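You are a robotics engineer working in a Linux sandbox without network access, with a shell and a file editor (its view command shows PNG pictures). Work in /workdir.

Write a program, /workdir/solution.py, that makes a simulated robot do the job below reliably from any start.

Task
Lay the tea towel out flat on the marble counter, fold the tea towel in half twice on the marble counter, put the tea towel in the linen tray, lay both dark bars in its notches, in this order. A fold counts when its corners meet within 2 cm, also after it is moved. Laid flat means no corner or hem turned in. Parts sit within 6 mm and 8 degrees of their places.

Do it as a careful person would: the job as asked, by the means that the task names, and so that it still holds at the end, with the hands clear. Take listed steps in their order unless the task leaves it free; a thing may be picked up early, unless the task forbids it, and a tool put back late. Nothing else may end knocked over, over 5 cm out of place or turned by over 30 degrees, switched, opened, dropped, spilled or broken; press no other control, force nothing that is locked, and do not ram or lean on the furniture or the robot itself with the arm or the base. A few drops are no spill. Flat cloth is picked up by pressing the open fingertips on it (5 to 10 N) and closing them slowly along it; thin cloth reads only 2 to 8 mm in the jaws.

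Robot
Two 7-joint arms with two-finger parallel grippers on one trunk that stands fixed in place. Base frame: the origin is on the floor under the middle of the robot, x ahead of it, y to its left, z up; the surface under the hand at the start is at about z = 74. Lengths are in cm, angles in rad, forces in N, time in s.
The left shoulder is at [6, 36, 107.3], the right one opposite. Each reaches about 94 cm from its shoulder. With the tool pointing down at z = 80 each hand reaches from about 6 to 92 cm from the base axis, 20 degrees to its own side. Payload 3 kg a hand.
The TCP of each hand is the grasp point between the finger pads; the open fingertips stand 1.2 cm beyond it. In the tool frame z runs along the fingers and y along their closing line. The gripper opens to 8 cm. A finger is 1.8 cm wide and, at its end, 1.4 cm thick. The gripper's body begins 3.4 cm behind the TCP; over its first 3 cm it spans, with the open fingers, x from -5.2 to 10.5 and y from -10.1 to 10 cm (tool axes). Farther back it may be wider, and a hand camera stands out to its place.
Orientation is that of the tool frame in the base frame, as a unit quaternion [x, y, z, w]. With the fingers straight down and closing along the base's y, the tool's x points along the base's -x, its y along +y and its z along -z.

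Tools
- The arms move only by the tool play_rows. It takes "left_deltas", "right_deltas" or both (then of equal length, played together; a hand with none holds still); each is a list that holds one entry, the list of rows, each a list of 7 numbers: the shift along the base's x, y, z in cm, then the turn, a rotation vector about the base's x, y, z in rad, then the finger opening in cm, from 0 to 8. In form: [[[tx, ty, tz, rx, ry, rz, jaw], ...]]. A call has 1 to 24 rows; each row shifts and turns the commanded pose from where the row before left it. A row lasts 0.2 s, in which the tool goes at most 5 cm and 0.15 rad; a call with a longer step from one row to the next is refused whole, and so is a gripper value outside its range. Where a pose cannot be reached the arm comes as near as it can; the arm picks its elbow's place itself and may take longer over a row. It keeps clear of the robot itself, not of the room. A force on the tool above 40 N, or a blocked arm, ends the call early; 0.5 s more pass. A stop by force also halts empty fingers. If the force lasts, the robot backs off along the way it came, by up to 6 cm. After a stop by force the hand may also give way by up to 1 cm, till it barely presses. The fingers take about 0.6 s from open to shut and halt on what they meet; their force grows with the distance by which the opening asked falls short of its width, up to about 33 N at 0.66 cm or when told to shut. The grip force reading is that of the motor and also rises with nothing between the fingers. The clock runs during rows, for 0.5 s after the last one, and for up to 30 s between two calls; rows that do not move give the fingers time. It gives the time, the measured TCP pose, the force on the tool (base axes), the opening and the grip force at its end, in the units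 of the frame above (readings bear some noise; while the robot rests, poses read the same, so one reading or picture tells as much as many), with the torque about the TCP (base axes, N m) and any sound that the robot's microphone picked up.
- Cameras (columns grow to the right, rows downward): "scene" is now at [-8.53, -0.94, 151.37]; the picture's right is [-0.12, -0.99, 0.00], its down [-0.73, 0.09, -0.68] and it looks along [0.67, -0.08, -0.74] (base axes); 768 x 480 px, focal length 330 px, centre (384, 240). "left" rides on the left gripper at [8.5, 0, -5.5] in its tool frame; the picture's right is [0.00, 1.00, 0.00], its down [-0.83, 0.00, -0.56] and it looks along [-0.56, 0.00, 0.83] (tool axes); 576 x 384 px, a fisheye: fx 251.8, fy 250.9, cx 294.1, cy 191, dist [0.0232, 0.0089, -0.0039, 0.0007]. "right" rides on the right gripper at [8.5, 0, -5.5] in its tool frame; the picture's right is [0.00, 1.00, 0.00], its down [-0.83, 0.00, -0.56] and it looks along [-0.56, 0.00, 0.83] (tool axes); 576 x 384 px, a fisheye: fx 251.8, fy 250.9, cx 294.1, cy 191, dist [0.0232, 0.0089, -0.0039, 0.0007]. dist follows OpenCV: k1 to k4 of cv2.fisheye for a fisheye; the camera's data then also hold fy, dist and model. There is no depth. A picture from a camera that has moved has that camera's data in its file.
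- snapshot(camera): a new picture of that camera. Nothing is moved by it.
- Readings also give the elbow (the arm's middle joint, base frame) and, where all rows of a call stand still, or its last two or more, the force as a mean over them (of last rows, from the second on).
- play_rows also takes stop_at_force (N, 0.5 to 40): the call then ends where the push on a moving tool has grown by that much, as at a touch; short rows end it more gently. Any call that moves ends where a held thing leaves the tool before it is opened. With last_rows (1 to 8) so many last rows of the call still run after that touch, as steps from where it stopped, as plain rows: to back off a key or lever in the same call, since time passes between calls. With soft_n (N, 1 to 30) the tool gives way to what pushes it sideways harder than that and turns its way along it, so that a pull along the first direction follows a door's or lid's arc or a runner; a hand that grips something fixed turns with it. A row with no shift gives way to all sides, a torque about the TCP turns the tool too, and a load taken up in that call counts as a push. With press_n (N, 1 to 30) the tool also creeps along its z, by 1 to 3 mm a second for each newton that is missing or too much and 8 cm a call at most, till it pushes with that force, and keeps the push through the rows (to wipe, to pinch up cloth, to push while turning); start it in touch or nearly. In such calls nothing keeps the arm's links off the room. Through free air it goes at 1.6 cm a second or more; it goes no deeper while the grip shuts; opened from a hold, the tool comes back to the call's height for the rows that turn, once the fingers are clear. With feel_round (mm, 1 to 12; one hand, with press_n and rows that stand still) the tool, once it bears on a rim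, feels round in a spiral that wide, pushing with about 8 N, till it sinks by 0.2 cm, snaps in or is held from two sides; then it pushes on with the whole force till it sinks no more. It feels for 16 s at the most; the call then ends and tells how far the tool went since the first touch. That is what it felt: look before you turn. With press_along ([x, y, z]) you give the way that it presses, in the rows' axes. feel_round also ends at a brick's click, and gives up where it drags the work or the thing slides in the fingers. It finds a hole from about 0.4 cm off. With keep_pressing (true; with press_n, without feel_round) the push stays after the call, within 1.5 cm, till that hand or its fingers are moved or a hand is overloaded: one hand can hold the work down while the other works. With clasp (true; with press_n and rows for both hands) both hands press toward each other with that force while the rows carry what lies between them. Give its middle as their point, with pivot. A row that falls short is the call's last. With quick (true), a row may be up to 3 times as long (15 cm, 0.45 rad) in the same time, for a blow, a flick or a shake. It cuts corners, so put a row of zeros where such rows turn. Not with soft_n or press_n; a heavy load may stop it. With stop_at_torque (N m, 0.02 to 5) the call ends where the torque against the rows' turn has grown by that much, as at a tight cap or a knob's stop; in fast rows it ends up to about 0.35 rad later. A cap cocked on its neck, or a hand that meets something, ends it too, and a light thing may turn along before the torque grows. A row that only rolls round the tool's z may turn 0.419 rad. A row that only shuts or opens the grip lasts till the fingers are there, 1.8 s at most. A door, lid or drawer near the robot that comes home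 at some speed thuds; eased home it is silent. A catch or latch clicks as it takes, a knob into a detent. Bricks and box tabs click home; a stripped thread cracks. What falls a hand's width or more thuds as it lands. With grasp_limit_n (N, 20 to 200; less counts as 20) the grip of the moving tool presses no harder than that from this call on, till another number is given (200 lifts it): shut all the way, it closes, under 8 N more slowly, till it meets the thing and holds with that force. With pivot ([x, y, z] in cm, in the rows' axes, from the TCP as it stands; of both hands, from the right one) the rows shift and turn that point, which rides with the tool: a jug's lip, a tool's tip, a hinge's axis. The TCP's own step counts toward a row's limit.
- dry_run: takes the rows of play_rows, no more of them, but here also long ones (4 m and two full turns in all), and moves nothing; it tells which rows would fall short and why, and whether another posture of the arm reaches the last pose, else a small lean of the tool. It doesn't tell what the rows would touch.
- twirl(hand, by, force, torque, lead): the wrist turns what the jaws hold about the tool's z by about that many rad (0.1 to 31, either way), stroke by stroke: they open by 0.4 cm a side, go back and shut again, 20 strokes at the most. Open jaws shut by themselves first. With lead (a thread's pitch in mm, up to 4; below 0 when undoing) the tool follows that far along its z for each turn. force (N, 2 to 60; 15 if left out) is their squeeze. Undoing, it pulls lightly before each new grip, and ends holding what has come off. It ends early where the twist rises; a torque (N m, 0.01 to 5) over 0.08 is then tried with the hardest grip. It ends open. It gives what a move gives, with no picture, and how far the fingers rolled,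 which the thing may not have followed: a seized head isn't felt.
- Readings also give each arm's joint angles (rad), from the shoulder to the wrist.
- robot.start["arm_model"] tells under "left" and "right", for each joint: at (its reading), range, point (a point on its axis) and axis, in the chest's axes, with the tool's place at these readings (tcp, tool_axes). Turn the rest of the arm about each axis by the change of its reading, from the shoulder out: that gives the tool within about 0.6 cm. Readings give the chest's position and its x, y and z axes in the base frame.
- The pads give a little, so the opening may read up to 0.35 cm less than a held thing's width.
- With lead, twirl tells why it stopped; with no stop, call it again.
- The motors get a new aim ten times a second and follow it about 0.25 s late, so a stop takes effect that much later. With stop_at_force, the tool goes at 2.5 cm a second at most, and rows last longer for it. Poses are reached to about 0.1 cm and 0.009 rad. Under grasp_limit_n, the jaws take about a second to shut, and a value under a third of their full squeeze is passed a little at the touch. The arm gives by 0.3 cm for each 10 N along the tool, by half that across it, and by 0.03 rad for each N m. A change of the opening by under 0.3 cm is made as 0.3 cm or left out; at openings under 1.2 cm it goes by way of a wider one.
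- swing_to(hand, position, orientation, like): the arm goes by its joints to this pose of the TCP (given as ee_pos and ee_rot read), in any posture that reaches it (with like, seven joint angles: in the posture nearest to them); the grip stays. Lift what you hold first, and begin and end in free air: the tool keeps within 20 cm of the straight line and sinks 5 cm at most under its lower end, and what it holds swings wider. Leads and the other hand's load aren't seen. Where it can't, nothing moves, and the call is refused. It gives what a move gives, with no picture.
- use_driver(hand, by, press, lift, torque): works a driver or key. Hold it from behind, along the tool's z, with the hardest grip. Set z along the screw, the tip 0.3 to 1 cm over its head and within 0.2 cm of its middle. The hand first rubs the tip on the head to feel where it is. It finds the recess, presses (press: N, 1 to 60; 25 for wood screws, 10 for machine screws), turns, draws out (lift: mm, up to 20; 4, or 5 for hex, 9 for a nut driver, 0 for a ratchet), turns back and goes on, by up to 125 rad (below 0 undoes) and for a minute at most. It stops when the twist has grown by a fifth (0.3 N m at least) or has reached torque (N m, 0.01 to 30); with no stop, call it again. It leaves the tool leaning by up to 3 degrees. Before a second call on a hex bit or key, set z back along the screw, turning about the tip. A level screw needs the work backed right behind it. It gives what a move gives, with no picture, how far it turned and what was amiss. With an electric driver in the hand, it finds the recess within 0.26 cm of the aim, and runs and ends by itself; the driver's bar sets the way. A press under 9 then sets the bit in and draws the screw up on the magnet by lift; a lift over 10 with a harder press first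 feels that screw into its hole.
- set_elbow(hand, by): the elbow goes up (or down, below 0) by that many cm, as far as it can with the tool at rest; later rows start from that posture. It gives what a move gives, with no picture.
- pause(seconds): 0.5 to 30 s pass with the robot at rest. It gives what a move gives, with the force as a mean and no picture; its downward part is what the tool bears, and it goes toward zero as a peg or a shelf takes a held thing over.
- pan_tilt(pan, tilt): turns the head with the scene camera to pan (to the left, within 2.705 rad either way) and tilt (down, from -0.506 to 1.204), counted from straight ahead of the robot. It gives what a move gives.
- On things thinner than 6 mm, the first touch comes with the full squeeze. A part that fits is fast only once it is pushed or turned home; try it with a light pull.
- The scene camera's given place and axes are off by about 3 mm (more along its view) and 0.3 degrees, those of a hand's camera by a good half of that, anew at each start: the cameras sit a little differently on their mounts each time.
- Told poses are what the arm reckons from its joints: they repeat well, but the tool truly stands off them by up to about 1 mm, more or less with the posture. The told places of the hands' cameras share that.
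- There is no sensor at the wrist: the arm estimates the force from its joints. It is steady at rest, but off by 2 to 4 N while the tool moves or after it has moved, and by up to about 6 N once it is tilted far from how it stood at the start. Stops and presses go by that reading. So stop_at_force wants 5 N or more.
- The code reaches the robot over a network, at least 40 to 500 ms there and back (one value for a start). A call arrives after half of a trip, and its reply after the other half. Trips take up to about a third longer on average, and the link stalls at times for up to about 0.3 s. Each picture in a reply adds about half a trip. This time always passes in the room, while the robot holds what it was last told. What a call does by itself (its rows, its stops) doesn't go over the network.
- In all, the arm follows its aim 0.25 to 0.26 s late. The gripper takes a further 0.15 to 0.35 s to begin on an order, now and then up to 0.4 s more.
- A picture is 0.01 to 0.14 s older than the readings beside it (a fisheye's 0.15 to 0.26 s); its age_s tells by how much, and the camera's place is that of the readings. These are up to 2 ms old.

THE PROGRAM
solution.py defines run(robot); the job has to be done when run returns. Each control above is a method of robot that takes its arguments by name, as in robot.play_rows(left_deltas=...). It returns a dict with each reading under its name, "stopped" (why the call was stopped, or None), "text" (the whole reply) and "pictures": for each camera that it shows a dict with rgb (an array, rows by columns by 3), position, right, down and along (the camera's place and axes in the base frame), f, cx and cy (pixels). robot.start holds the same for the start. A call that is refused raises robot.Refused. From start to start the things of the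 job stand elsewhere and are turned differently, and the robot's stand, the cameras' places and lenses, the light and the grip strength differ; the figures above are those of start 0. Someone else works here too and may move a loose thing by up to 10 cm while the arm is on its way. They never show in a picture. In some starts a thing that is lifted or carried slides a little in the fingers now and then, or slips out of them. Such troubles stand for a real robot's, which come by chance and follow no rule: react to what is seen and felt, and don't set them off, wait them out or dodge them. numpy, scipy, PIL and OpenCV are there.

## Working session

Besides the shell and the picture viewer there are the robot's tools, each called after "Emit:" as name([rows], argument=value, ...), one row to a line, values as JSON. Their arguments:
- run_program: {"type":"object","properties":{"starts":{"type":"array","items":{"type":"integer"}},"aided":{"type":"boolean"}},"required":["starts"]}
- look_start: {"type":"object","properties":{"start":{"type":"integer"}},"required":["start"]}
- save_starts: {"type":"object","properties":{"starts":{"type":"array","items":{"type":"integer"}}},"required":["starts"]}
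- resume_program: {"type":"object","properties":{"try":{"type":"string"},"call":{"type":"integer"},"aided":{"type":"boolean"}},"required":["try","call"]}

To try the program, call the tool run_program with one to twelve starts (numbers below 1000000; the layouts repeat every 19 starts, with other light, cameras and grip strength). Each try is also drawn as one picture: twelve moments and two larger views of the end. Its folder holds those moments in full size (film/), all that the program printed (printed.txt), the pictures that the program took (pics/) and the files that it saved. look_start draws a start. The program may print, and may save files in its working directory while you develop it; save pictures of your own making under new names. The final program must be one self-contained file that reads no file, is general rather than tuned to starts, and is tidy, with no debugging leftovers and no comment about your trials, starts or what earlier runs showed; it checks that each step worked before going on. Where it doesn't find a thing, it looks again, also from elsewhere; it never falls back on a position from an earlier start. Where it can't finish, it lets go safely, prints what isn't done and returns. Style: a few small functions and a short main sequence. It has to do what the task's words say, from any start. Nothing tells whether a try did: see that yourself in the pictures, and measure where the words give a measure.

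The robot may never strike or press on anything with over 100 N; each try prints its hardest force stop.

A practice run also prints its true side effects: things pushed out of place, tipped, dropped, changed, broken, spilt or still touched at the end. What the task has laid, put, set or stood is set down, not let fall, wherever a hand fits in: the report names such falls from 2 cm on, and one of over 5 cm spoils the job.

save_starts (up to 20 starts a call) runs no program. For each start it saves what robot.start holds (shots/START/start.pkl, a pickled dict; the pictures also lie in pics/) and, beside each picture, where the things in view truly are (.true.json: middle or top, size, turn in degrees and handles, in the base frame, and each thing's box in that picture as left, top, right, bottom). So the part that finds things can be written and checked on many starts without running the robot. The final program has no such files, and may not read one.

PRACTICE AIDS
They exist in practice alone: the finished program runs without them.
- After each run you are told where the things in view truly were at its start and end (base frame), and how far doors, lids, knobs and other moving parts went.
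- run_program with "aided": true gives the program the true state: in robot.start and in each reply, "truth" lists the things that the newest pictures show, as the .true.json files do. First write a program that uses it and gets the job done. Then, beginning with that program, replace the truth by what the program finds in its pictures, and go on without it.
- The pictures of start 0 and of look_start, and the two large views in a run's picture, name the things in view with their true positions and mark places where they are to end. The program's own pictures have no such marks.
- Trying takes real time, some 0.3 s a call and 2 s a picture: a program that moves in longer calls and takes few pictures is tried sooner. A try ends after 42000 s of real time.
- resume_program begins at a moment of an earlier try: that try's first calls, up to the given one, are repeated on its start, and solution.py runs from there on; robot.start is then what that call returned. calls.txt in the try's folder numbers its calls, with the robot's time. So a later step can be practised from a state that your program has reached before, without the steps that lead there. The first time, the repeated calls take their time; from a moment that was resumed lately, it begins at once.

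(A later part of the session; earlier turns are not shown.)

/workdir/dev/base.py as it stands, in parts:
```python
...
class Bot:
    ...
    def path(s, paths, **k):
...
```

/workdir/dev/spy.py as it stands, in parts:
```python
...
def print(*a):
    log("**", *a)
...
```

View /workdir/v/a.png

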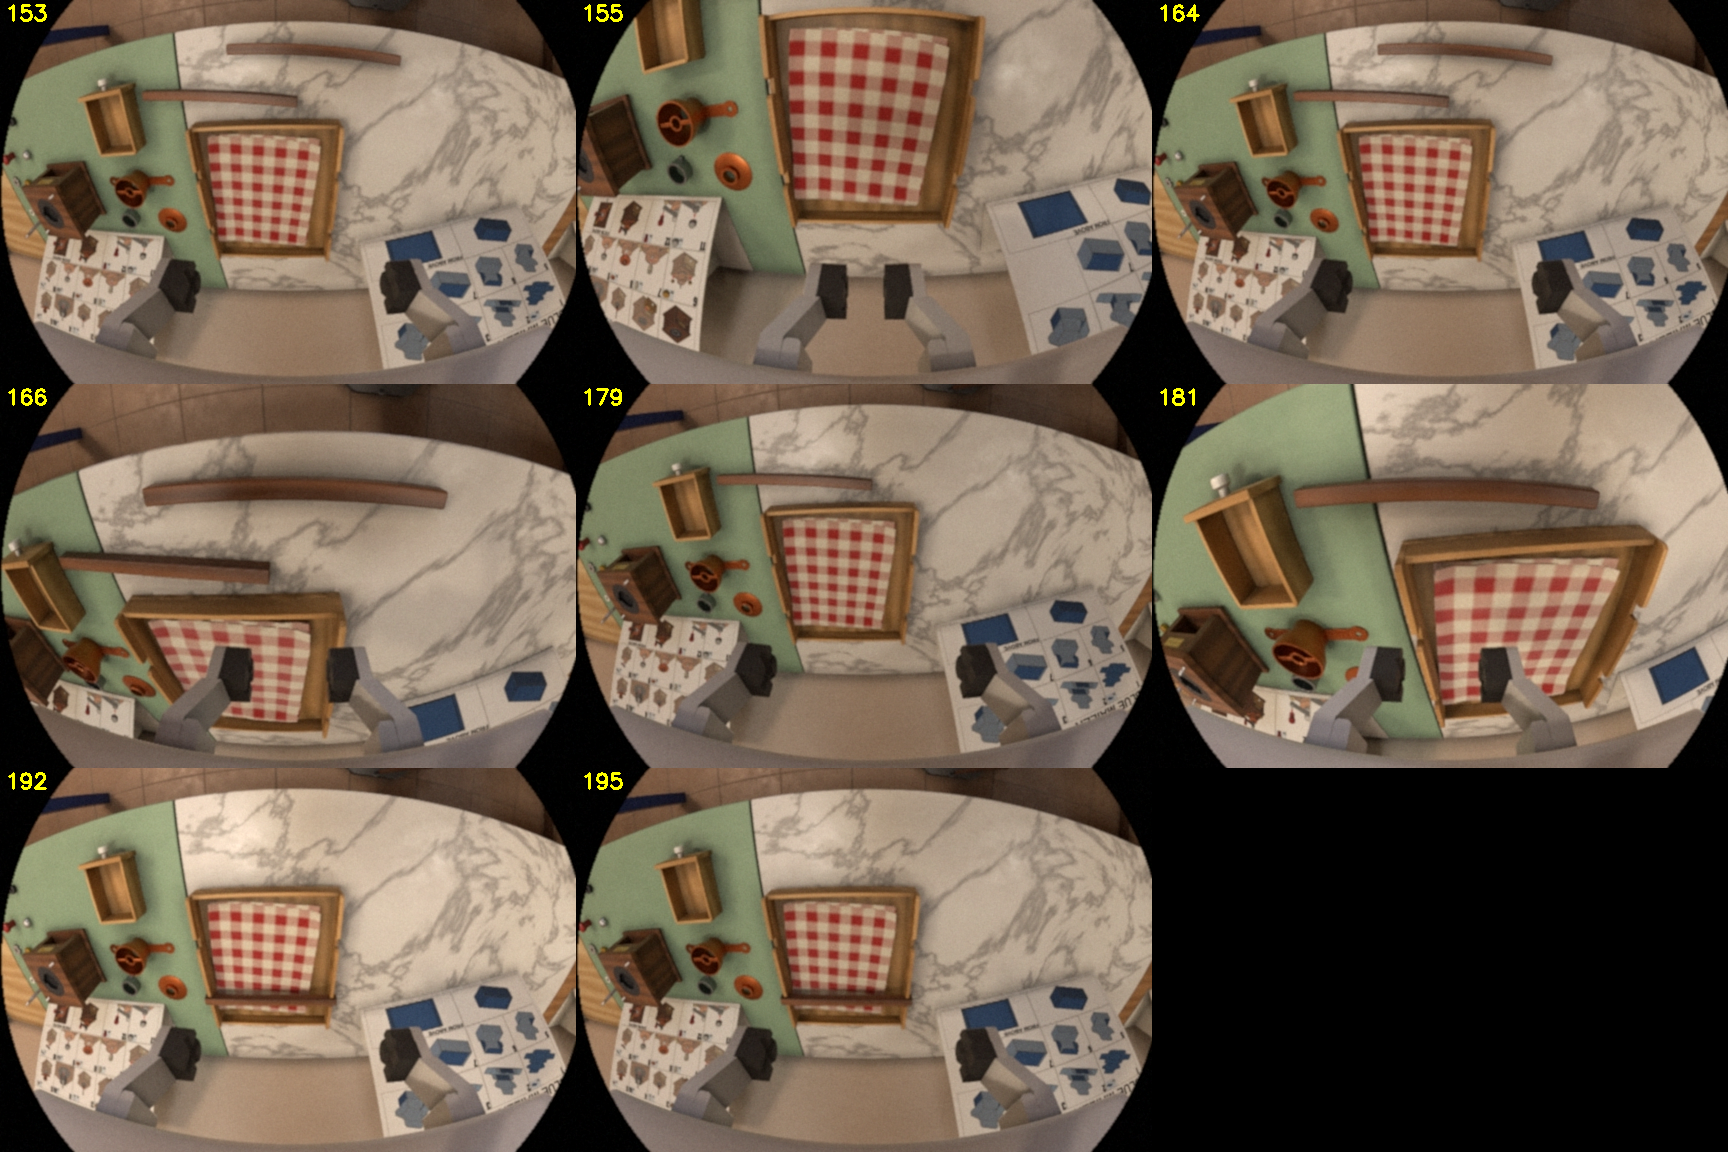

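```bash
cd /workdir && cat dev/g3.py; cat dev/spy.py; for s in 543 545 547 549 550 551; do echo $s $(ls runs/090_start$s/pics | grep png | tail -16 | sed 's/_right.png//;s/_left.png/L/' | tr '\n' ' '); done
```

```text
# the right hand lets go on purpose once, at different steps, to practise the way back
TRIES, ROUNDS = 3, 8
_move = Arms.move
DONE = []
WHERE = {0: "lay_diagonal", 1: "lay_flat", 2: "fold_once"}.get(START - 500)
def move(self, step=4.8, **paths):
    caller = sys._getframe(1).f_code.co_name
    _move(self, step, **paths)
    if caller == WHERE and not DONE and (caller != "lay_flat" or self.at("right")[0] > 65):
        DONE.append(1); self.grip(3, "right"); self.rest(1.5); self.grip(0, "right")
        raise Trouble("test slip")
Arms.move = move


# ---- dev wrapper
import builtins, os, sys, traceback, json
START = int(os.getcwd().split("start")[-1]) if "start" in os.getcwd() else 0
def log(*a):
    with open("log.txt", "a") as f: builtins.print(*a, file=f)
def print(*a):
    log("**", *a)
R = lambda v, n=1: str(np.round(np.asarray(v, float), n).tolist()).replace(", ", ",")
class Spy:
    def __init__(s, robot): s.r = robot; s.start = robot.start; s.Refused = robot.Refused; s.n = 0; s.seen = {}; s.truth = robot.start.get("truth")
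    def __getattr__(s, name):
        def f(**k):
            r = getattr(s.r, name)(**k); s.n += 1
            who = ">".join(fr.name for fr in traceback.extract_stack()[:-1] if fr.filename == f.__code__.co_filename and fr.name not in ("run", "_run", "play", "trial", "stow_towel", "g", "pinch_corner", "<listcomp>", "<dictcomp>", "<module>"))
            line = f"{s.n} [{r.get('t', 0):.0f}] {who}"
            if name == "snapshot": line += " " + k["camera"]
            else:
                for h in HANDS:
                    if h + "_deltas" in k: line += f" {h[0].upper()}{R(r[h + '_ee_pos'])} F{np.round(r[h + '_force']).astype(int).tolist()} o{r[h + '_opening']}".replace(", ", ",")
                for h in HANDS:
                    if h + "_deltas" in k or k.get("hand") == h: line += f" J{h[0]}{R(r[h + '_joint angles'])}"
                if r.get("stopped"): line += " STOP " + r["stopped"][:70]
                short = [x for x in r.get("text", "").split("\n") if " short" in x or "reach" in x]
                if short: line += " SHORT " + " ".join(short)[:400]
            s.truth = r.get("truth") or s.truth
            new = {}
            for t in r.get("truth") or []:
                if t["name"] == "tea towel": new["T"] = f"{t['own_corners']} {t['lies_open']} {t['top_z']}".replace(", ", ",")
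                if t["name"] == "linen tray" and "centre" in t: new["Y"] = R(t["centre"] + [t["yaw"]])
                if t["name"] == "dark bar": new["B"] = (new.get("B", "") + " " + R(t["centre"] + [t["yaw"], t["tilt"]])).strip()
            for key, v in new.items():
                if v != s.seen.get(key): line += f"\n      {key} " + v
                s.seen[key] = v
            log(line)
            return r
        return f
_find = find_corners
def find_corners(cloth, limit=0.2):
    cs = _find(cloth, 0.14)
    log("   corners", [(np.round(c.at, 1).tolist(), round(heading(c.long)), round(heading(c.short)), round(float(c.misfit), 3)) for c in cs[:6]])
    return [c for c in cs if c.misfit < limit]
def spied(name, show, only=lambda caller: True):
    inner = globals()[name]
    def g(*a, **k):
        r = inner(*a, **k)
        if only(sys._getframe(1).f_code.co_name): log("   " + name, show(r, *a))
        return r
    globals()[name] = g
P = lambda p: p and R(np.r_[p.at, p.angle], 2)
spied("in_order", lambda q, *a: f"{R(q)} sides {R(sides(q))}")
spied("find_boxes", lambda r, pic, c, box: f"{box.size} {box.bottom} " + " ".join(map(P, r)))
spied("fit_box", lambda r, *a: P(r), lambda caller: caller != "find_boxes")
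spied("bar_shift", lambda r, *a: r and round(r, 2))
spied("lies_on_top", lambda r, *a: r)
spied("survey", lambda r, *a: R(r))
spied("fit_sheet", lambda r, *a: f"U {unevenness(a[0], r, a[1].front + .5, 0):.2f} skew {skew(r):.2f} std {r.misfit:.3f} flaw {r.flaw:.2f} tips {R(8.49 - np.linalg.norm(sheet_corners(r) - sheet_corners(r, 6), axis=1))} sides {R(sides(sheet_corners(r)))} quad {R(sheet_corners(r))}")
_run = globals().get("run")
def run(robot):
    try: (globals().get("trial") or _run)(Spy(robot))
    except Exception:
        log("** " + traceback.format_exc()[-400:].replace("\n", " "))
spied("fit_pack", lambda r, *a: f"std {r.misfit:.3f} flaw {r.flaw:.2f}")
_fp = fit_pack
def fit_pack(cloth, quad):
    top = _fp(cloth, quad)
    log("   pack", R(top.at(LONG / 2, SHORT / 2) - quad[0]), R(top.at(LONG / 2, 0) - quad[1]))
    return top
def _truth(robot):
    return np.array([t for t in robot.truth if t["name"] == "tea towel"][0]["own_corners"])
_fo, _pd, _wm, _sc, _ft, _hm = fold_once, pdist, with_mate, see_corners, fit_top, hem_middle
def fold_once(arms, site, sheet):
    global ORDER, ROBOT
    ROBOT = arms.robot
    if ROBOT.truth:
        S = _truth(ROBOT); A, B = S[:, 0].argsort()[:2], S[:, 0].argsort()[2:]
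        nl, nr = A[np.argsort(-S[A, 1])]; fl, fr = B[np.argsort(-S[B, 1])]; ORDER = [fr, nr, nl, fl]
        log("   flat", R(S[ORDER]), sheet.reds)
    return _fo(arms, site, sheet)
def see_corners(arms, site, z):
    c = _sc(arms, site, z)
    if ROBOT.truth: log("   peek", "strip" if z < TOP + .5 else "swing", R(_truth(ROBOT)[ORDER]), R(arms.at("left")), R(outermost(c), 2))
    return c
def pdist(points):
    log("   gap", round(_pd(points).max(), 2), R(points, 2)); return _pd(points)
spied("with_mate", lambda r, *a: R(r, 2))
spied("fit_top", lambda r, *a: f"{r.misfit:.3f}")
spied("hem_middle", lambda r, sheet, side: f"{side} {R(r.at, 2)}", lambda c: True)
_cs = check_stowed
def check_stowed(arms, site):
    try: _cs(arms, site)
    finally:
        if ROBOT.truth: log("   peek tray", R(_truth(ROBOT)[ORDER]), "[0,0,0] [0,0]")
_pat = pat
def pat(arms, hand, quad, z):
    def say(w):
        if ROBOT.truth:
            T = _truth(ROBOT)[ORDER]; log("   pat", hand, w, R(T[:, 2] - z + .3), round(_pd(T[:, :2]).max(), 2), round(_pd(T).max(), 2), R(T[3, :2] - quad[0]))
    say("before"); _pat(arms, hand, quad, z); say("after")
543 100 106 112L 128L 130 146 148 157 159 168 170 182 185 197 199 201
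545 117 123L 139L 141 156 158 167 169 179 192 194 205 207 218 220 222
547 127 133L 148L 151 166 168 177 179 191 201 203 212 214 225 227 229
549 121 126L 142L 144 160 162 170 173 204 206 218 228 230 242 244 246
550 165 167 176 178 189 191 202 204 211 213 224 226 228 239 241 243
551 264 269L 284L 286 300 302 311 313 319 321 333 342 344 362 364 366
```

```bash
cd /workdir && ls runs/090_start548/pics | grep png | sed 's/_right.png/R/;s/_left.png/L/' | tr '\n' ' '; cat dev/rawv.py; cat dev/tv.py
```

```text
000L 000R 000_scene.png 001_scene.png 004L 005R 009L 010R 014L 018L 030R 048R 051R 071L 089L 1004L 1007L 100L 1010L 1021R 103L 1040L 1043L 104R 1052R 1066R 1068R 1083L 1098L 1113L 1123L 1132R 1145R 1147R 1162L 1179L 118R 1194L 1203L 1212R 1225R 1227R 123R 1243L 1258L 1273L 1282L 1291R 1305R 1307R 133L 151L 155L 165R 181R 186L 189L 200R 214R 217R 233L 236L 239L 250R 268L 271L 281R 295R 297R 313L 316L 320L 330R 336R 353L 357L 359L 369R 383R 385R 401L 404L 406L 409L 421R 431L 435L 438L 450R 455R 472L 475L 484R 498R 500R 516L 532L 548L 557L 566R 580R 582R 597L 613L 628L 637L 647R 660R 662R 678L 693L 708L 718L 727R 740R 742R 758L 774L 790L 799L 808R 821R 823R 839L 854L 869L 879L 888R 901R 906L 909L 919R 932R 937L 941L 950R 964R 969L 973L 983R 988R import sys;sys.path.insert(0,'/workdir/dev')
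from tools import *
# rawv.py cols scale spec... : raw pictures
k=float(sys.argv[2]); ims=[]
for spec in sys.argv[3:]:
    c=load(picpath(spec)); im=c['rgb'][...,::-1].copy(); T=true_corners(spec)
    if T is not None:
        for i,p in enumerate(proj(c,T)): cv2.circle(im,tuple(int(v) for v in p),2,[(255,0,0),(0,160,0),(0,0,0),(255,0,255)][i],-1)
    if 'dist' not in c and T is not None:
        u,v=proj(c,T.mean(0)+(8,8,0)).astype(int); im=cv2.resize(im[max(v-96,0):v+96,max(u-144,0):u+144],None,fx=2,fy=2,interpolation=cv2.INTER_CUBIC)
    im=cv2.resize(im,None,fx=k,fy=k,interpolation=cv2.INTER_AREA); cv2.putText(im,spec,(4,14),0,.5,(0,200,0),2); ims.append(im)
cv2.imwrite('/workdir/v/a.png',grid(ims,int(sys.argv[1])))
import sys;sys.path.insert(0,'/workdir/dev')
from tools import *
# tv.py cols scale spec...  : plan views of the towel's place
ims=[]
for spec in sys.argv[3:]:
    s=int(spec.split('.')[1]); F,cy=layout(s); c=load(picpath(spec)); lane=np.clip(cy+16.5,8,21)
    im=top(c,F-7,F+43,lane-32,lane+32,float(sys.argv[2])); im=np.clip(im.astype('f')*200/np.percentile(im,80),0,255).astype('u1')
    cv2.putText(im,spec,(4,14),0,.5,(0,200,0),2); ims.append(im)
cv2.imwrite('/workdir/v/a.png',grid(ims,int(sys.argv[1])))
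```

```bash
cd /workdir && python dev/tv.py 5 6 90.548.{89,100,104,118,123,133,151,233,313,401,472,516,532,548,597,613,628,678,693,708} && python -c "
import cv2; print(cv2.imread('v/a.png').shape)"
```

```text
Traceback (most recent call last):
  File "/workdir/dev/tv.py", line 6, in <module>
    s=int(spec.split('.')[1]); F,cy=layout(s); c=load(picpath(spec)); lane=np.clip(cy+16.5,8,21)
                                                      ~~~~~~~^^^^^^
  File "/workdir/dev/tools.py", line 36, in picpath
    looks=[int(l.split()[0]) for l in open(d+'/log.txt') if '>look ' in l or ' look ' in l]
                                      ~~~~^^^^^^^^^^^^^^
FileNotFoundError: [Errno 2] No such file or directory: '/workdir/runs/090_start548/log.txt'
```

View /workdir/v/a.png

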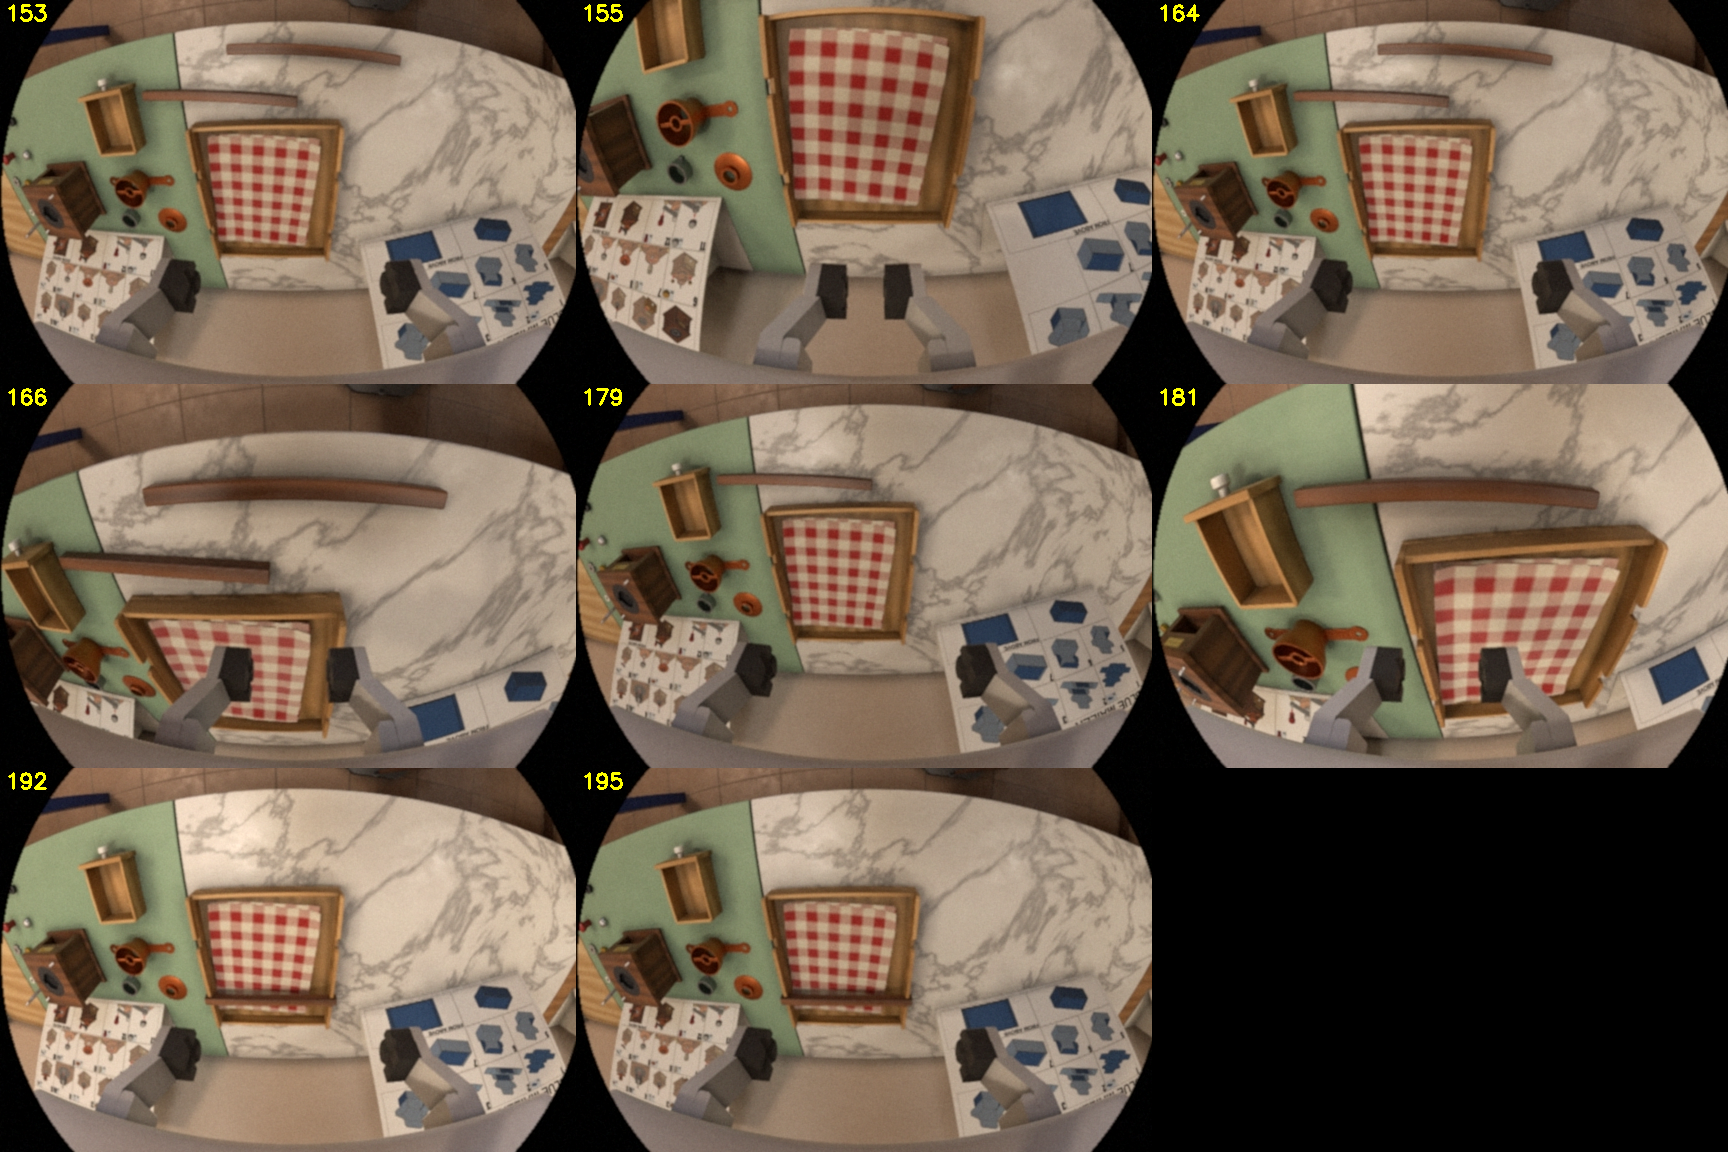

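```bash
cd /workdir && sed -n 25,55p dev/tools.py
```

```text
            x.pop('box',None)
            if x['name']==name and x not in out: out.append(x)
    return out
def grid(ims,n):
    h=max(i.shape[0] for i in ims);w=max(i.shape[1] for i in ims)
    ims=[cv2.copyMakeBorder(i,0,h-i.shape[0],0,w-i.shape[1],0) for i in ims]
    while len(ims)%n: ims.append(ims[0]*0)
    return np.vstack([np.hstack(ims[i:i+n]) for i in range(0,len(ims),n)])
def picpath(spec):
    """'14.1.8' -> picture of call 8 in run 14, start 1"""
    r,s,c=map(int,spec.split('.')); d=f'/workdir/runs/{r:03d}_start{s}'
    looks=[int(l.split()[0]) for l in open(d+'/log.txt') if '>look ' in l or ' look ' in l]
    ps=sorted((p for p in glob.glob(d.replace('/runs/','/keep/')+'/pics/*.png') if not os.path.basename(p).startswith('000')),key=lambda p:int(os.path.basename(p).split('_')[0]))
    return ps[len(ps)-len(looks)+looks.index(c)]
def true_corners(spec):
    r,s,c=map(int,spec.split('.')); T=None; seen=False
    for l in open(f'/workdir/runs/{r:03d}_start{s}/log.txt'):
        if l[0].isdigit():
            if seen: break
            seen=int(l.split()[0])==c
        if l.startswith('      T'): T=np.array(eval(l.split()[1]))
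    return T
def layout(i):
    t=truth(i%19,'marble counter')[0]['top']; return t[0]-29.5,t[1]
def survey_white(spec,cam):
    r,s,c=map(int,spec.split('.'))
    ds=[d for d in sorted(glob.glob(f'/workdir/keep/*_start{s}')) if int(os.path.basename(d)[:3])<=r and glob.glob(d+f'/pics/00[45]_{cam}.png')]
    return load(glob.glob(ds[-1]+f'/pics/00[45]_{cam}.png')[0])['rgb']
```

```bash
cd /workdir && python - <<'E'
s=open('dev/tools.py').read()
s=s.replace("""    looks=[int(l.split()[0])""","""    if not os.path.exists(d+'/log.txt'): return glob.glob(d.replace('/runs/','/keep/')+f'/pics/{c:03d}_*.png')[0]
    looks=[int(l.split()[0])""")
s=s.replace("""T=None; seen=False
""","""T=None; seen=False
    if not os.path.exists(f'/workdir/runs/{r:03d}_start{s}/log.txt'): return None
""")
open('dev/tools.py','w').write(s)
E
python dev/tv.py 5 6 90.548.{89,100,104,118,123,133,151,233,313,401,472,516,532,548,597,613,628,678,693,708} && python -c "
import cv2; print(cv2.imread('v/a.png').shape)"
```

```text
(1200, 1920, 3)
```

View /workdir/v/a.png

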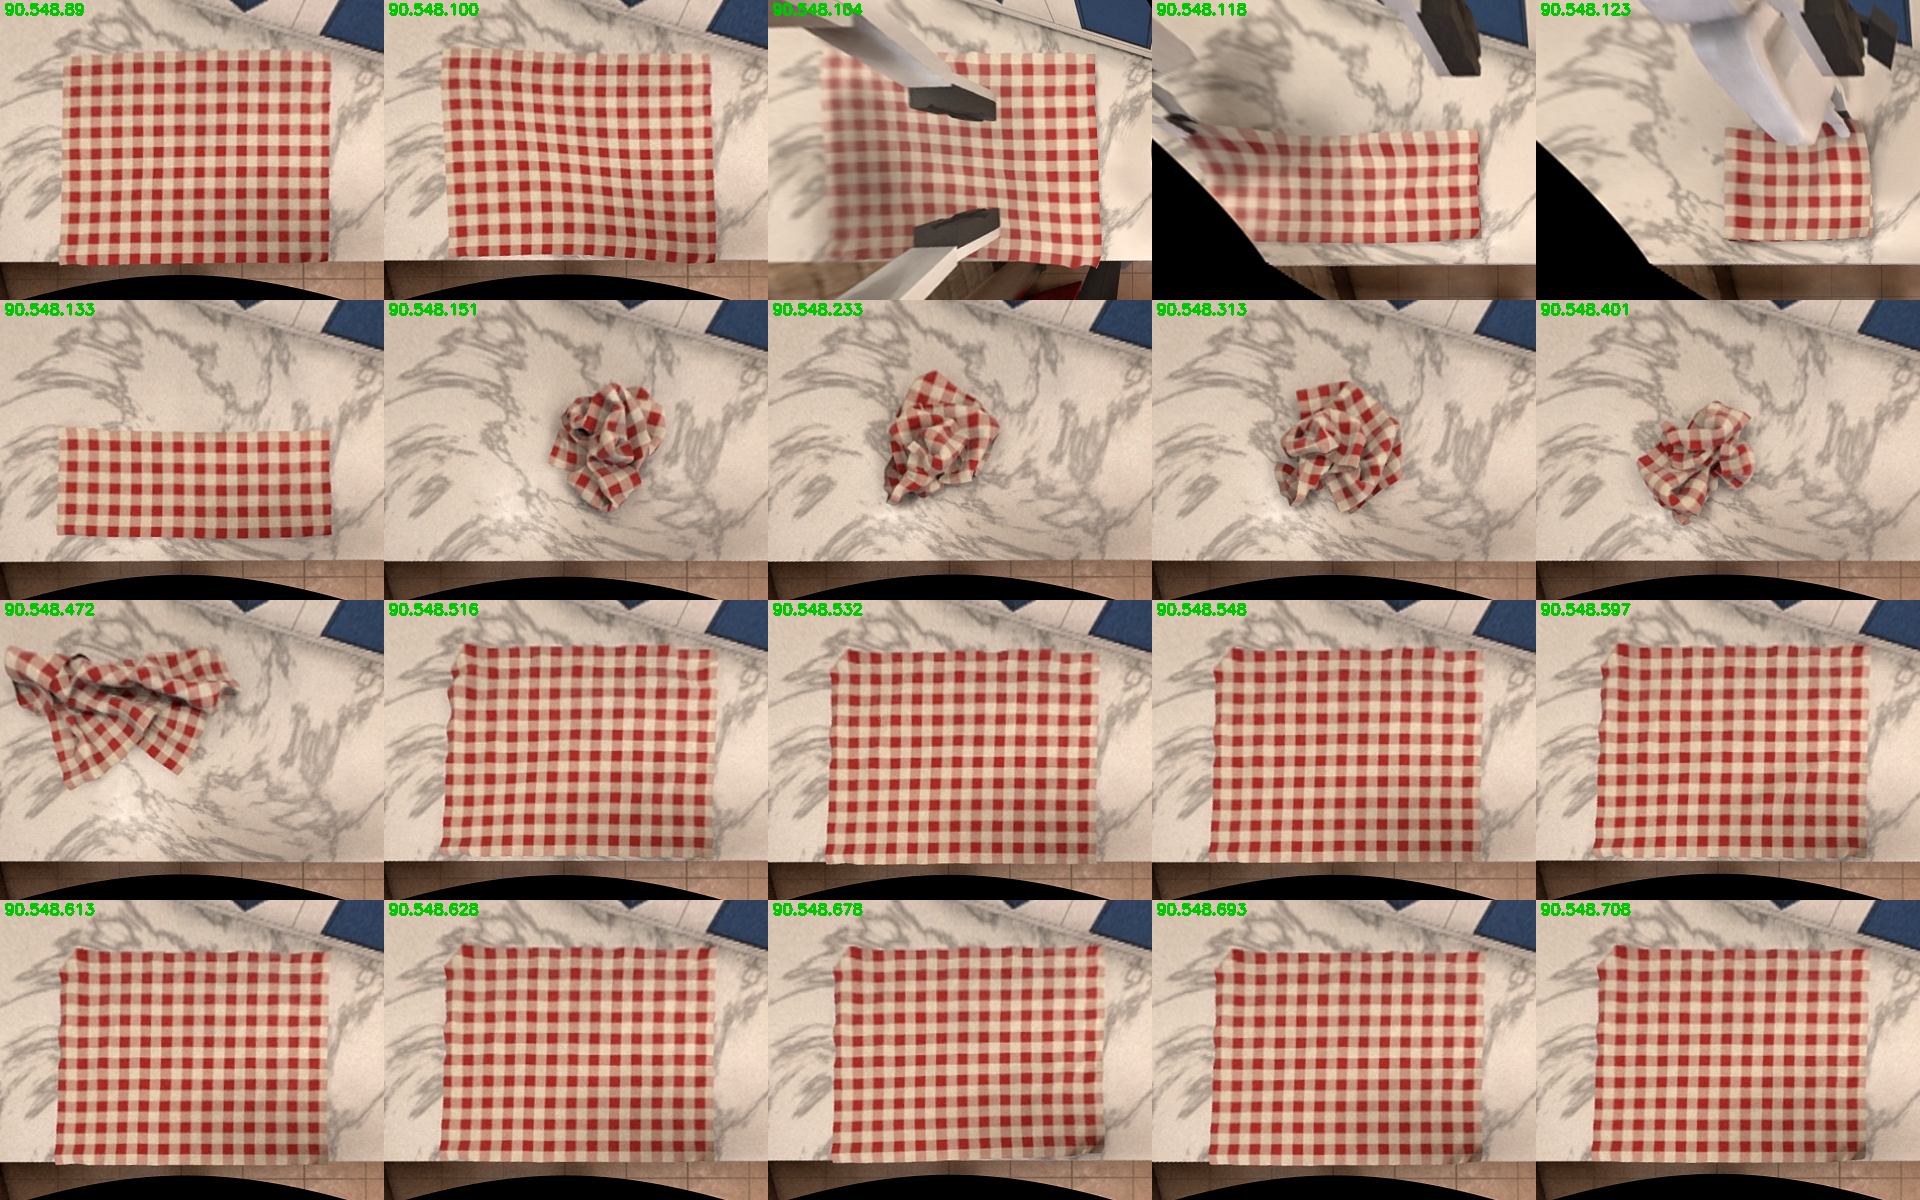

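```bash
cd /workdir && cat dev/S.py; sed -n 150,331p src/p1_see.py
```

```text
# the sources as a module
import glob as _g
exec(''.join(open(f).read() for f in sorted(_g.glob('/workdir/src/p*.py'))))
    return corners


def lies_on_top(cloth, corner):
    """Whether the checks run on unbroken along a corner's long hem, as they do where no other layer covers it."""
    def follow(reds):
        shape, misfits = np.r_[corner.at, corner.long, corner.short, np.zeros(4)], []
        for reach in range(6, 19, 3):
            p, q = np.mgrid[0.3:reach:0.3, 0.3:5:0.3].reshape(2, -1)
            model, basis = check_pattern(p, q, reds), np.c_[p ** 0, p, q, p * p / 100, p * q / 100]

            def residual(s):
                error = cloth.at(cloth.tone, basis @ s.reshape(5, 2)) - model
                stretch = np.array([np.hypot(*s[2:4]), np.hypot(*s[4:6])]) - 1
                return np.r_[(error - error.mean()) / np.sqrt(p.size), 0.3 * stretch, 0.02 * s[6:]]

            shape = least_squares(residual, shape, x_scale=[1, 1, .1, .1, .2, .2, 1, 1, 1, 1], max_nfev=15).x
            misfits.append(np.linalg.norm(residual(shape)))
        return misfits

    return min(map(follow, product((0, 1), repeat=2)))[-1] < 0.115


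def tip_of(cloth, outward):
    """The middle of the towel 3 cm short of its farthest point in a direction, and the area of its last 5 cm."""
    points = cloth.points(cloth.opened(cloth.mask, 2))
    depth = (points @ outward).max() - points @ outward
    band = points[np.abs(depth - 3) < 1]
    aside = np.abs((band - points[depth.argmin()]) @ left_of(outward))
    return band[aside < aside.min() + 6].mean(0), (depth < 5).sum() / cloth.res ** 2


def outermost(cloth):
    """How far the folded towel's layers reach toward the robot and to the right, at that corner."""
    points = cloth.points(cloth.mask)
    return np.percentile(points[np.linalg.norm(points - points[points.sum(1).argmin()], axis=1) < 6], 1, axis=0)


def outline(cloth, beyond=0.0):
    """The towel's corners, from straight lines along its four sides where they lie past x = beyond."""
    body = cloth.closed(cloth.mask, 6)
    rim = cloth.points(body & cloth.grown(~body, 0.6))
    box, lines = cv2.boxPoints(cv2.minAreaRect(rim.astype("f"))), []
    for a, b in zip(box, np.roll(box, -1, 0)):
        along, across = ((rim - (a + b) / 2) @ v for v in (unit(b - a), left_of(unit(b - a))))
        side = rim[(np.abs(along) < np.linalg.norm(b - a) / 2 - 2) & (np.abs(across) < 3.5) & (rim[:, 0] > beyond)]
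        if len(side) < 10:
            raise Trouble("the towel is out of shape")
        u, v, x, y = cv2.fitLine(side.astype("f"), cv2.DIST_L1, 0, 0.01, 0.001).ravel()
        lines.append([-v, u, v * x - u * y])
    meets = np.cross(lines, np.roll(lines, 1, 0)).astype(float)
    return meets[:, :2] / meets[:, 2:]


def in_order(quad, ahead):
    """A quadrangle's near left, near right, far right and far left corner, as seen looking along ahead."""
    ways = np.array([way(heading(ahead) + turn) for turn in (135, -135, -45, 45)])
    return quad[np.argmax(ways @ np.array([unit(corner - quad.mean(0)) for corner in quad]).T, 1)]


def sides(quad):
    return np.linalg.norm(quad - np.roll(quad, -1, 0), axis=1)


def check_size(quad, length, width, slack):
    if (np.abs(sides(quad) - [length, width] * 2).reshape(2, 2) > slack).any():
        raise Trouble("the towel is out of shape")
    return quad


Sheet = namedtuple("Sheet", "at misfit flaw reds")


def whole_pattern(p, q, reds):
    """The tone at p along the towel's length and q along its width from its middle."""
    a, b = [0.5 + (0.5 - red) * np.tanh(2.7 * np.sin(np.pi * s / STRIPE)) for s, red in zip((p, q), reds)]
    inside = (1 + np.tanh((LONG / 2 - np.abs(p)) / 0.2)) * (1 + np.tanh((SHORT / 2 - np.abs(q)) / 0.2)) / 4
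    return inside * np.minimum(0.22 + 0.3 * (a + b) + 0.4 * a * b, 1)


def fit_checks(cloth, guess, p, q, reds=None, front=0.0, back=np.inf):
    """Bend a grid of the towel's check pattern, from guessed places, on to the cloth between two values of x.

    The result gives the places of the pattern's points, the mean and the worst misfit, and which stripes are red.
    """
    terms = lambda p, q: np.polynomial.legendre.legvander2d(np.divide(p, LONG / 2), np.divide(q, SHORT / 2), (6, 5))
    basis, orders = terms(p, q).reshape(p.size, -1), np.add.outer(range(7), range(6)).ravel()

    def refine(shape, reds, order, blur):
        tone = cv2.GaussianBlur(cloth.tone, (0, 0), blur * cloth.res)
        model = ndimage.gaussian_filter(whole_pattern(p, q, reds), blur / 0.4).ravel()
        slopes, stiffness = np.gradient(tone, 1 / cloth.res), np.tile(np.where(orders > order, 1e6, 1 + orders ** 2 / 4), 2)
        for _ in range(12):
            spots = basis @ shape
            on_top = spots[:, 0] > front
            error = (model - cloth.at(tone, spots)) * on_top
            slope = np.hstack([basis * (cloth.at(s, spots) * on_top)[:, None] for s in slopes])
            shape = shape + np.linalg.solve(slope.T @ slope + np.diag(stiffness), slope.T @ error).reshape(2, -1).T
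        return error.std(), shape, reds, (error * (spots[:, 0] < back)).reshape(p.shape)

    start = np.linalg.lstsq(basis, guess(p.ravel(), q.ravel()), rcond=None)[0]
    fit = min((refine(start, these, 2, 0.5) for these in ([reds] if reds else product((0, 1), repeat=2))), key=lambda f: f[0])
    for order, blur in ((4, 0.5), (11, 0.2)):
        fit = refine(fit[1], fit[2], order, blur)
    misfit, shape, reds, error = fit
    flaw = np.sqrt(ndimage.gaussian_filter(error ** 2, 1.5).max())
    return Sheet(lambda p, q: (terms(p, q) @ shape).squeeze(), misfit, flaw, reds)


def even(middle, ways):
    """The places of a pattern that lies evenly, with the towel's middle at a place and p and q along two ways."""
    return lambda p, q: middle + np.c_[p, q] @ np.array(ways)


def fit_sheet(cloth, site):
    """The pattern of the spread towel, with p to the left and q to the back; a far hem with no room may be uneven."""
    quad = check_size(in_order(outline(cloth), way(0)), LONG, SHORT, 7)
    back, room = lengthwise(quad), site.back - site.front - SHORT + 1.5
    guess = even(np.average(quad, 0, (1, 1, 3, 3)) - SHORT / 4 * back, [(quad[3] - quad[2]) / LONG, back])
    return fit_checks(cloth, guess, *np.mgrid[-23.2:23.3:0.4, -18.2:18.3:0.4], None, site.front + 0.6, site.back + 2 * room)


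def fit_end(cloth, sheet, side):
    """The pattern along the spread towel's left (1) or right (-1) hem, refined in a close picture."""
    p, q = np.mgrid[13:23.3:0.4, -12:12.1:0.4]
    return fit_checks(cloth, sheet.at, side * p, q, sheet.reds)


def lengthwise(quad):
    """The way from a quadrangle's near side to its far one."""
    return unit(quad[2:].sum(0) - quad[:2].sum(0))


def fit_pack(cloth, quad):
    """The pattern of the twice folded towel's top layer, with p and q toward its near left corner."""
    ways = np.array([-lengthwise(quad), left_of(lengthwise(quad))])
    return fit_checks(cloth, even(quad.mean(0) - (LONG / 4, SHORT / 4) @ ways, ways), *np.mgrid[2:21.7:0.4, 2:16.5:0.4])


def fit_top(cloth, reds, outer):
    """The pattern of the twice folded towel's top layer, next to the outermost point of its open corner."""
    guess = even(outer + (SHORT / 2 + 0.4, LONG / 2 + 0.6), [way(-90), way(180)])
    return fit_checks(cloth, guess, *np.mgrid[13:22:0.4, 9:17:0.4], reds)


def fit_flap(cloth, reds):
    """The pattern of the once folded towel's top layer."""
    quad = check_size(in_order(outline(cloth), way(0)), LONG, SHORT / 2, 4)
    guess = even(quad[2:].mean(0), [unit(quad[3] - quad[2]), lengthwise(quad)])
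    return fit_checks(cloth, guess, *np.mgrid[-21.7:21.8:0.4, -15.5:-3:0.4], reds)


def inset_corners(inset):
    """The p and q of the near left, near right, far right and far left corner, so far inside of both hems."""
    return np.array([1, -1, -1, 1]) * (LONG / 2 - inset), np.array([-1, -1, 1, 1]) * (SHORT / 2 - inset)


def sheet_corners(sheet, inset=0.0):
    return sheet.at(*inset_corners(inset))


def skew(sheet):
    """How far the far hem lies to the left of the near one."""
    near_left, near_right, far_right, far_left = sheet_corners(sheet)
    excess = np.linalg.norm(near_right - far_left) - np.linalg.norm(near_left - far_right)
    return excess * np.hypot(LONG, SHORT) / LONG / 2


def lacking_skew(sheet):
    """How much farther left the far hem belongs; the weave leans one way, and the stripes tell which face is up."""
    return SKEW[sheet.reds[0] == sheet.reds[1]] - skew(sheet)


def unevenness(cloth, sheet, front, waves):
    """The worst sign of a crease, a turned-in corner or a turned-in hem: below 1 on a towel that lies flat.

    Each gentle wave that it is known to have may shorten its sides.
    """
    quad, tips = sheet_corners(sheet), 1.6 * sheet_corners(sheet, 3) - 0.6 * sheet_corners(sheet, 7)
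    blunt = 6 * np.sqrt(2) - np.linalg.norm(quad - sheet_corners(sheet, 6), axis=1)
    bare = (1 - cloth.at(cloth.tone, tips) / whole_pattern(*inset_corners(0.6), sheet.reds)) * (tips[:, 0] > front)
    return max(sheet.flaw / 0.26, *blunt / 0.85, *bare / 0.7, *([LONG, SHORT] * 2 - sides(quad) - 0.8 * waves))
```

```bash
cd /workdir && sed -n 1,150p src/p1_see.py; cat runs/090_start548/pics/123_right.json | head -c 900
```

```text
# ---------------------------------------------------------------- seeing

def project(pic, points):
    """Pixel columns and rows of base-frame points."""
    d = points - np.asarray(pic["position"])
    x, y, z = d @ pic["right"], d @ pic["down"], d @ pic["along"]
    r = np.maximum(np.hypot(x, y), 1e-9)
    t = np.arctan2(r, z)
    if "dist" in pic:
        t = t * (1 + sum(k * t ** (2 * i + 2) for i, k in enumerate(pic["dist"])))
    else:
        t = np.tan(np.minimum(t, 1.5))
    return pic["cx"] + pic["f"] * t * x / r, pic["cy"] + pic.get("fy", pic["f"]) * t * y / r


def marble_white(rgb):
    """The log colour of the marble: the brightest large part of a picture."""
    rgb = cv2.blur(rgb.astype("f"), (5, 5))[:260].reshape(-1, 3)
    rgb = rgb[rgb.max(1) < 250]
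    least = rgb.min(1)
    return np.log(np.median(rgb[least > np.percentile(least, 88)], 0) + 2)


def balanced(pic, white):
    """The picture with its log colours against the marble's."""
    return {**pic, "log": (np.log(cv2.GaussianBlur(pic["rgb"].astype("f"), (0, 0), 0.6) + 2) - white).astype("f")}


def colours(pic, points):
    """Brightness, redness and yellowness at a grid of points, and which of them are in view."""
    u, v = project(pic, points)
    r, g, b = np.moveaxis(cv2.remap(pic["log"], u.astype("f"), v.astype("f"), cv2.INTER_LINEAR), -1, 0)
    rows, cols = pic["log"].shape[:2]
    seen = (u > 1) & (u < cols - 2) & (v > 1) & (v < rows - 2)
    if "dist" in pic:
        seen &= (np.hypot(u - pic["cx"], v - pic["cy"]) < 280) & (v < 325)
    return g, r - g, g - b, seen


class Plan:
    """A picture laid out on a level plane, with rows along x and columns along y."""

    def __init__(self, pic, low, high, z=TOP + 0.1, res=5):
        self.low, self.res = np.array(low, float), res
        self.x, self.y = np.meshgrid(*[np.arange(a, b, 1 / res) for a, b in zip(low, high)], indexing="ij")
        points = np.stack([self.x, self.y, np.full_like(self.x, z)], -1)
        self.light, self.red, self.yellow, self.seen = colours(pic, points)

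    def at(self, image, points):
        return ndimage.map_coordinates(image, ((points - self.low) * self.res).T, order=1, mode="nearest")

    def points(self, mask):
        return np.stack([self.x[mask], self.y[mask]], -1)

    def grown(self, mask, width):
        n = int(width * self.res) | 1
        return cv2.dilate(mask.astype("u1"), cv2.getStructuringElement(cv2.MORPH_ELLIPSE, (n, n))) > 0

    def opened(self, mask, width):
        return self.grown(~self.grown(~mask, width), width)

    def closed(self, mask, width):
        return ~self.opened(~mask, width)


def largest(mask):
    labels, count = ndimage.label(mask)
    return labels == 1 + np.argmax(np.bincount(labels.ravel(), minlength=2)[1:]) if count else mask


class Cloth(Plan):
    """A plan of the towel: tone runs from 0 (no cloth) to 1 (red check), mask is its outline."""

    def __init__(self, pic, counter, z=TOP + 0.1):
        super().__init__(pic, (counter.front - 10, counter.left - 110), (counter.front + 50, counter.left + 6), z)
        beside = (self.x < counter.front + 0.3) | (self.y > counter.left - 0.3)
        checks = self.opened((self.red > 0.55) & (self.yellow < 0.25) & self.seen & ~beside, 0.5)
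        near = self.grown(largest(self.grown(checks, 5)), 4.5)
        tint = self.red + 0.8 * self.yellow
        marble = (self.seen & ~near & ~beside & (np.abs(tint) < 0.15) & (self.light > -1.2)).astype("f")
        spread = lambda image: cv2.GaussianBlur(image, (0, 0), 4 * self.res)
        tint = tint - spread(tint * marble) / (spread(marble) + 1e-4)
        self.tone = (np.log1p(np.clip(tint, 0, 1) / 0.1) / np.log1p(10)).astype("f")
        dull = self.light + self.red < np.where(beside, -0.5, -1.0)
        other = ((self.yellow > np.where(beside, 0.14, 0.2)) | dull) & (self.red < 0.7)
        self.tone[~self.seen | ~near | self.opened(other, 0.3)] = 0
        body = self.opened((self.tone > 0.36) & (self.red > self.yellow) & ~beside, 0.5)
        self.mask = ndimage.binary_fill_holes(largest(self.opened(self.closed(body, 2.4), 1.0)))


def check_pattern(p, q, reds, firsts=(1.32, 1.615)):
    """The tone at p along the long hem and q along the short hem from a corner.

    reds tells for both hems whether the first stripe across them is a red one.
    """
    a, b = [0.5 + (0.5 - red) * np.tanh(2.7 * np.sin(np.pi * (np.maximum(s, 0.5) - first) / STRIPE))
            for s, red, first in zip((p, q), reds, firsts)]
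    inside = (1 + np.tanh(p / 0.2)) * (1 + np.tanh(q / 0.2)) / 4
    return inside * np.minimum(0.22 + 0.3 * (a + b) + 0.4 * a * b, 1)


def corner_weight(p, q):
    """How much each spot round a corner counts: most of all the bare marble next to it."""
    edge = np.minimum(p, q)
    weight = (edge > -2) * (np.maximum(p, q) < 5.2) * np.exp(-(p * p + q * q) / 25) * np.where(edge < -0.3, 2, 1)
    return weight / weight.sum()


Corner = namedtuple("Corner", "at long short misfit")


def fit_corner(cloth, at, long, short, reds):
    """Refine a corner's place and the directions of its hems against the check pattern."""
    p, q = np.mgrid[-1.9:5.2:0.25, -1.9:5.2:0.25].reshape(2, -1)
    model, weight = check_pattern(p, q, reds), corner_weight(p, q)
    spots = lambda s: s[:2] + np.outer(p, s[2:4]) + np.outer(q, s[4:])

    def residual(s):
        error = cloth.at(cloth.tone, spots(s)) - model
        stretch = [np.hypot(*s[2:4]) - 1, np.hypot(*s[4:]) - 1, 0.15 * s[2:4] @ s[4:]]
        return np.r_[np.sqrt(weight) * (error - np.clip(weight @ error, -0.1, 0.1)), 0.3 * np.array(stretch)]

    s = least_squares(residual, np.r_[at, long, short], x_scale=[1, 1, .2, .2, .2, .2], max_nfev=25).x
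    unseen = weight @ (1 - cloth.at(cloth.seen.astype("f"), spots(s)))
    return Corner(s[:2], unit(s[2:4]), unit(s[4:]), np.linalg.norm(residual(s)) + 0.3 * unseen)


def find_corners(cloth, limit):
    """The towel's corners that lie open on the marble, the clearest first."""
    offsets = np.moveaxis(np.mgrid[-7:7.01:2 / cloth.res, -7:7.01:2 / cloth.res], 0, -1)
    small = cv2.GaussianBlur(cloth.tone, (0, 0), 1)[::2, ::2]
    blur = lambda image, kernel: cv2.filter2D(image, -1, kernel.astype("f"), borderType=cv2.BORDER_CONSTANT)
    hems = [np.array([way(a), way(a + span)]) for a in range(0, 360, 10) for span in (78, 98)]
    fits = []
    for reds in product((0, 1), repeat=2):
        errors = []
        for hem in hems:
            p, q = np.moveaxis(offsets @ np.linalg.inv(hem), -1, 0)
            model, weight = check_pattern(p, q, reds, (1.47, 1.47)), corner_weight(p, q)
            errors.append(blur(small ** 2, weight) - 2 * blur(small, weight * model) + (weight * model ** 2).sum())
        error, best = np.min(errors, 0), np.argmin(errors, 0)
        dips = np.argwhere((error == ndimage.minimum_filter(error, 5)) & (error < 0.035))
        for dip in sorted(dips, key=lambda d: error[tuple(d)])[:4]:
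            at, (u, v) = cloth.low + dip * 2 / cloth.res, hems[best[tuple(dip)]]
            fits += [fit_corner(cloth, at, u, v, reds), fit_corner(cloth, at, v, u, reds[::-1])]
    corners = []
    for fit in sorted(fits, key=lambda c: c.misfit):
        if fit.misfit < limit and all(np.linalg.norm(fit.at - c.at) > 4 for c in corners):
            corners.append(fit)
    return corners
{"position": [42.61, -23.78, 102.53], "right": [-0.0026, 1.0, 0.0023], "down": [0.8265, 0.001, 0.5629], "along": [0.5629, 0.0034, -0.8265], "f": 251.8, "cx": 294.1, "cy": 191.0, "fy": 250.9, "dist": [0.0232, 0.0089, -0.0039, 0.0007], "model": "fisheye", "age_s": 0.21}
```

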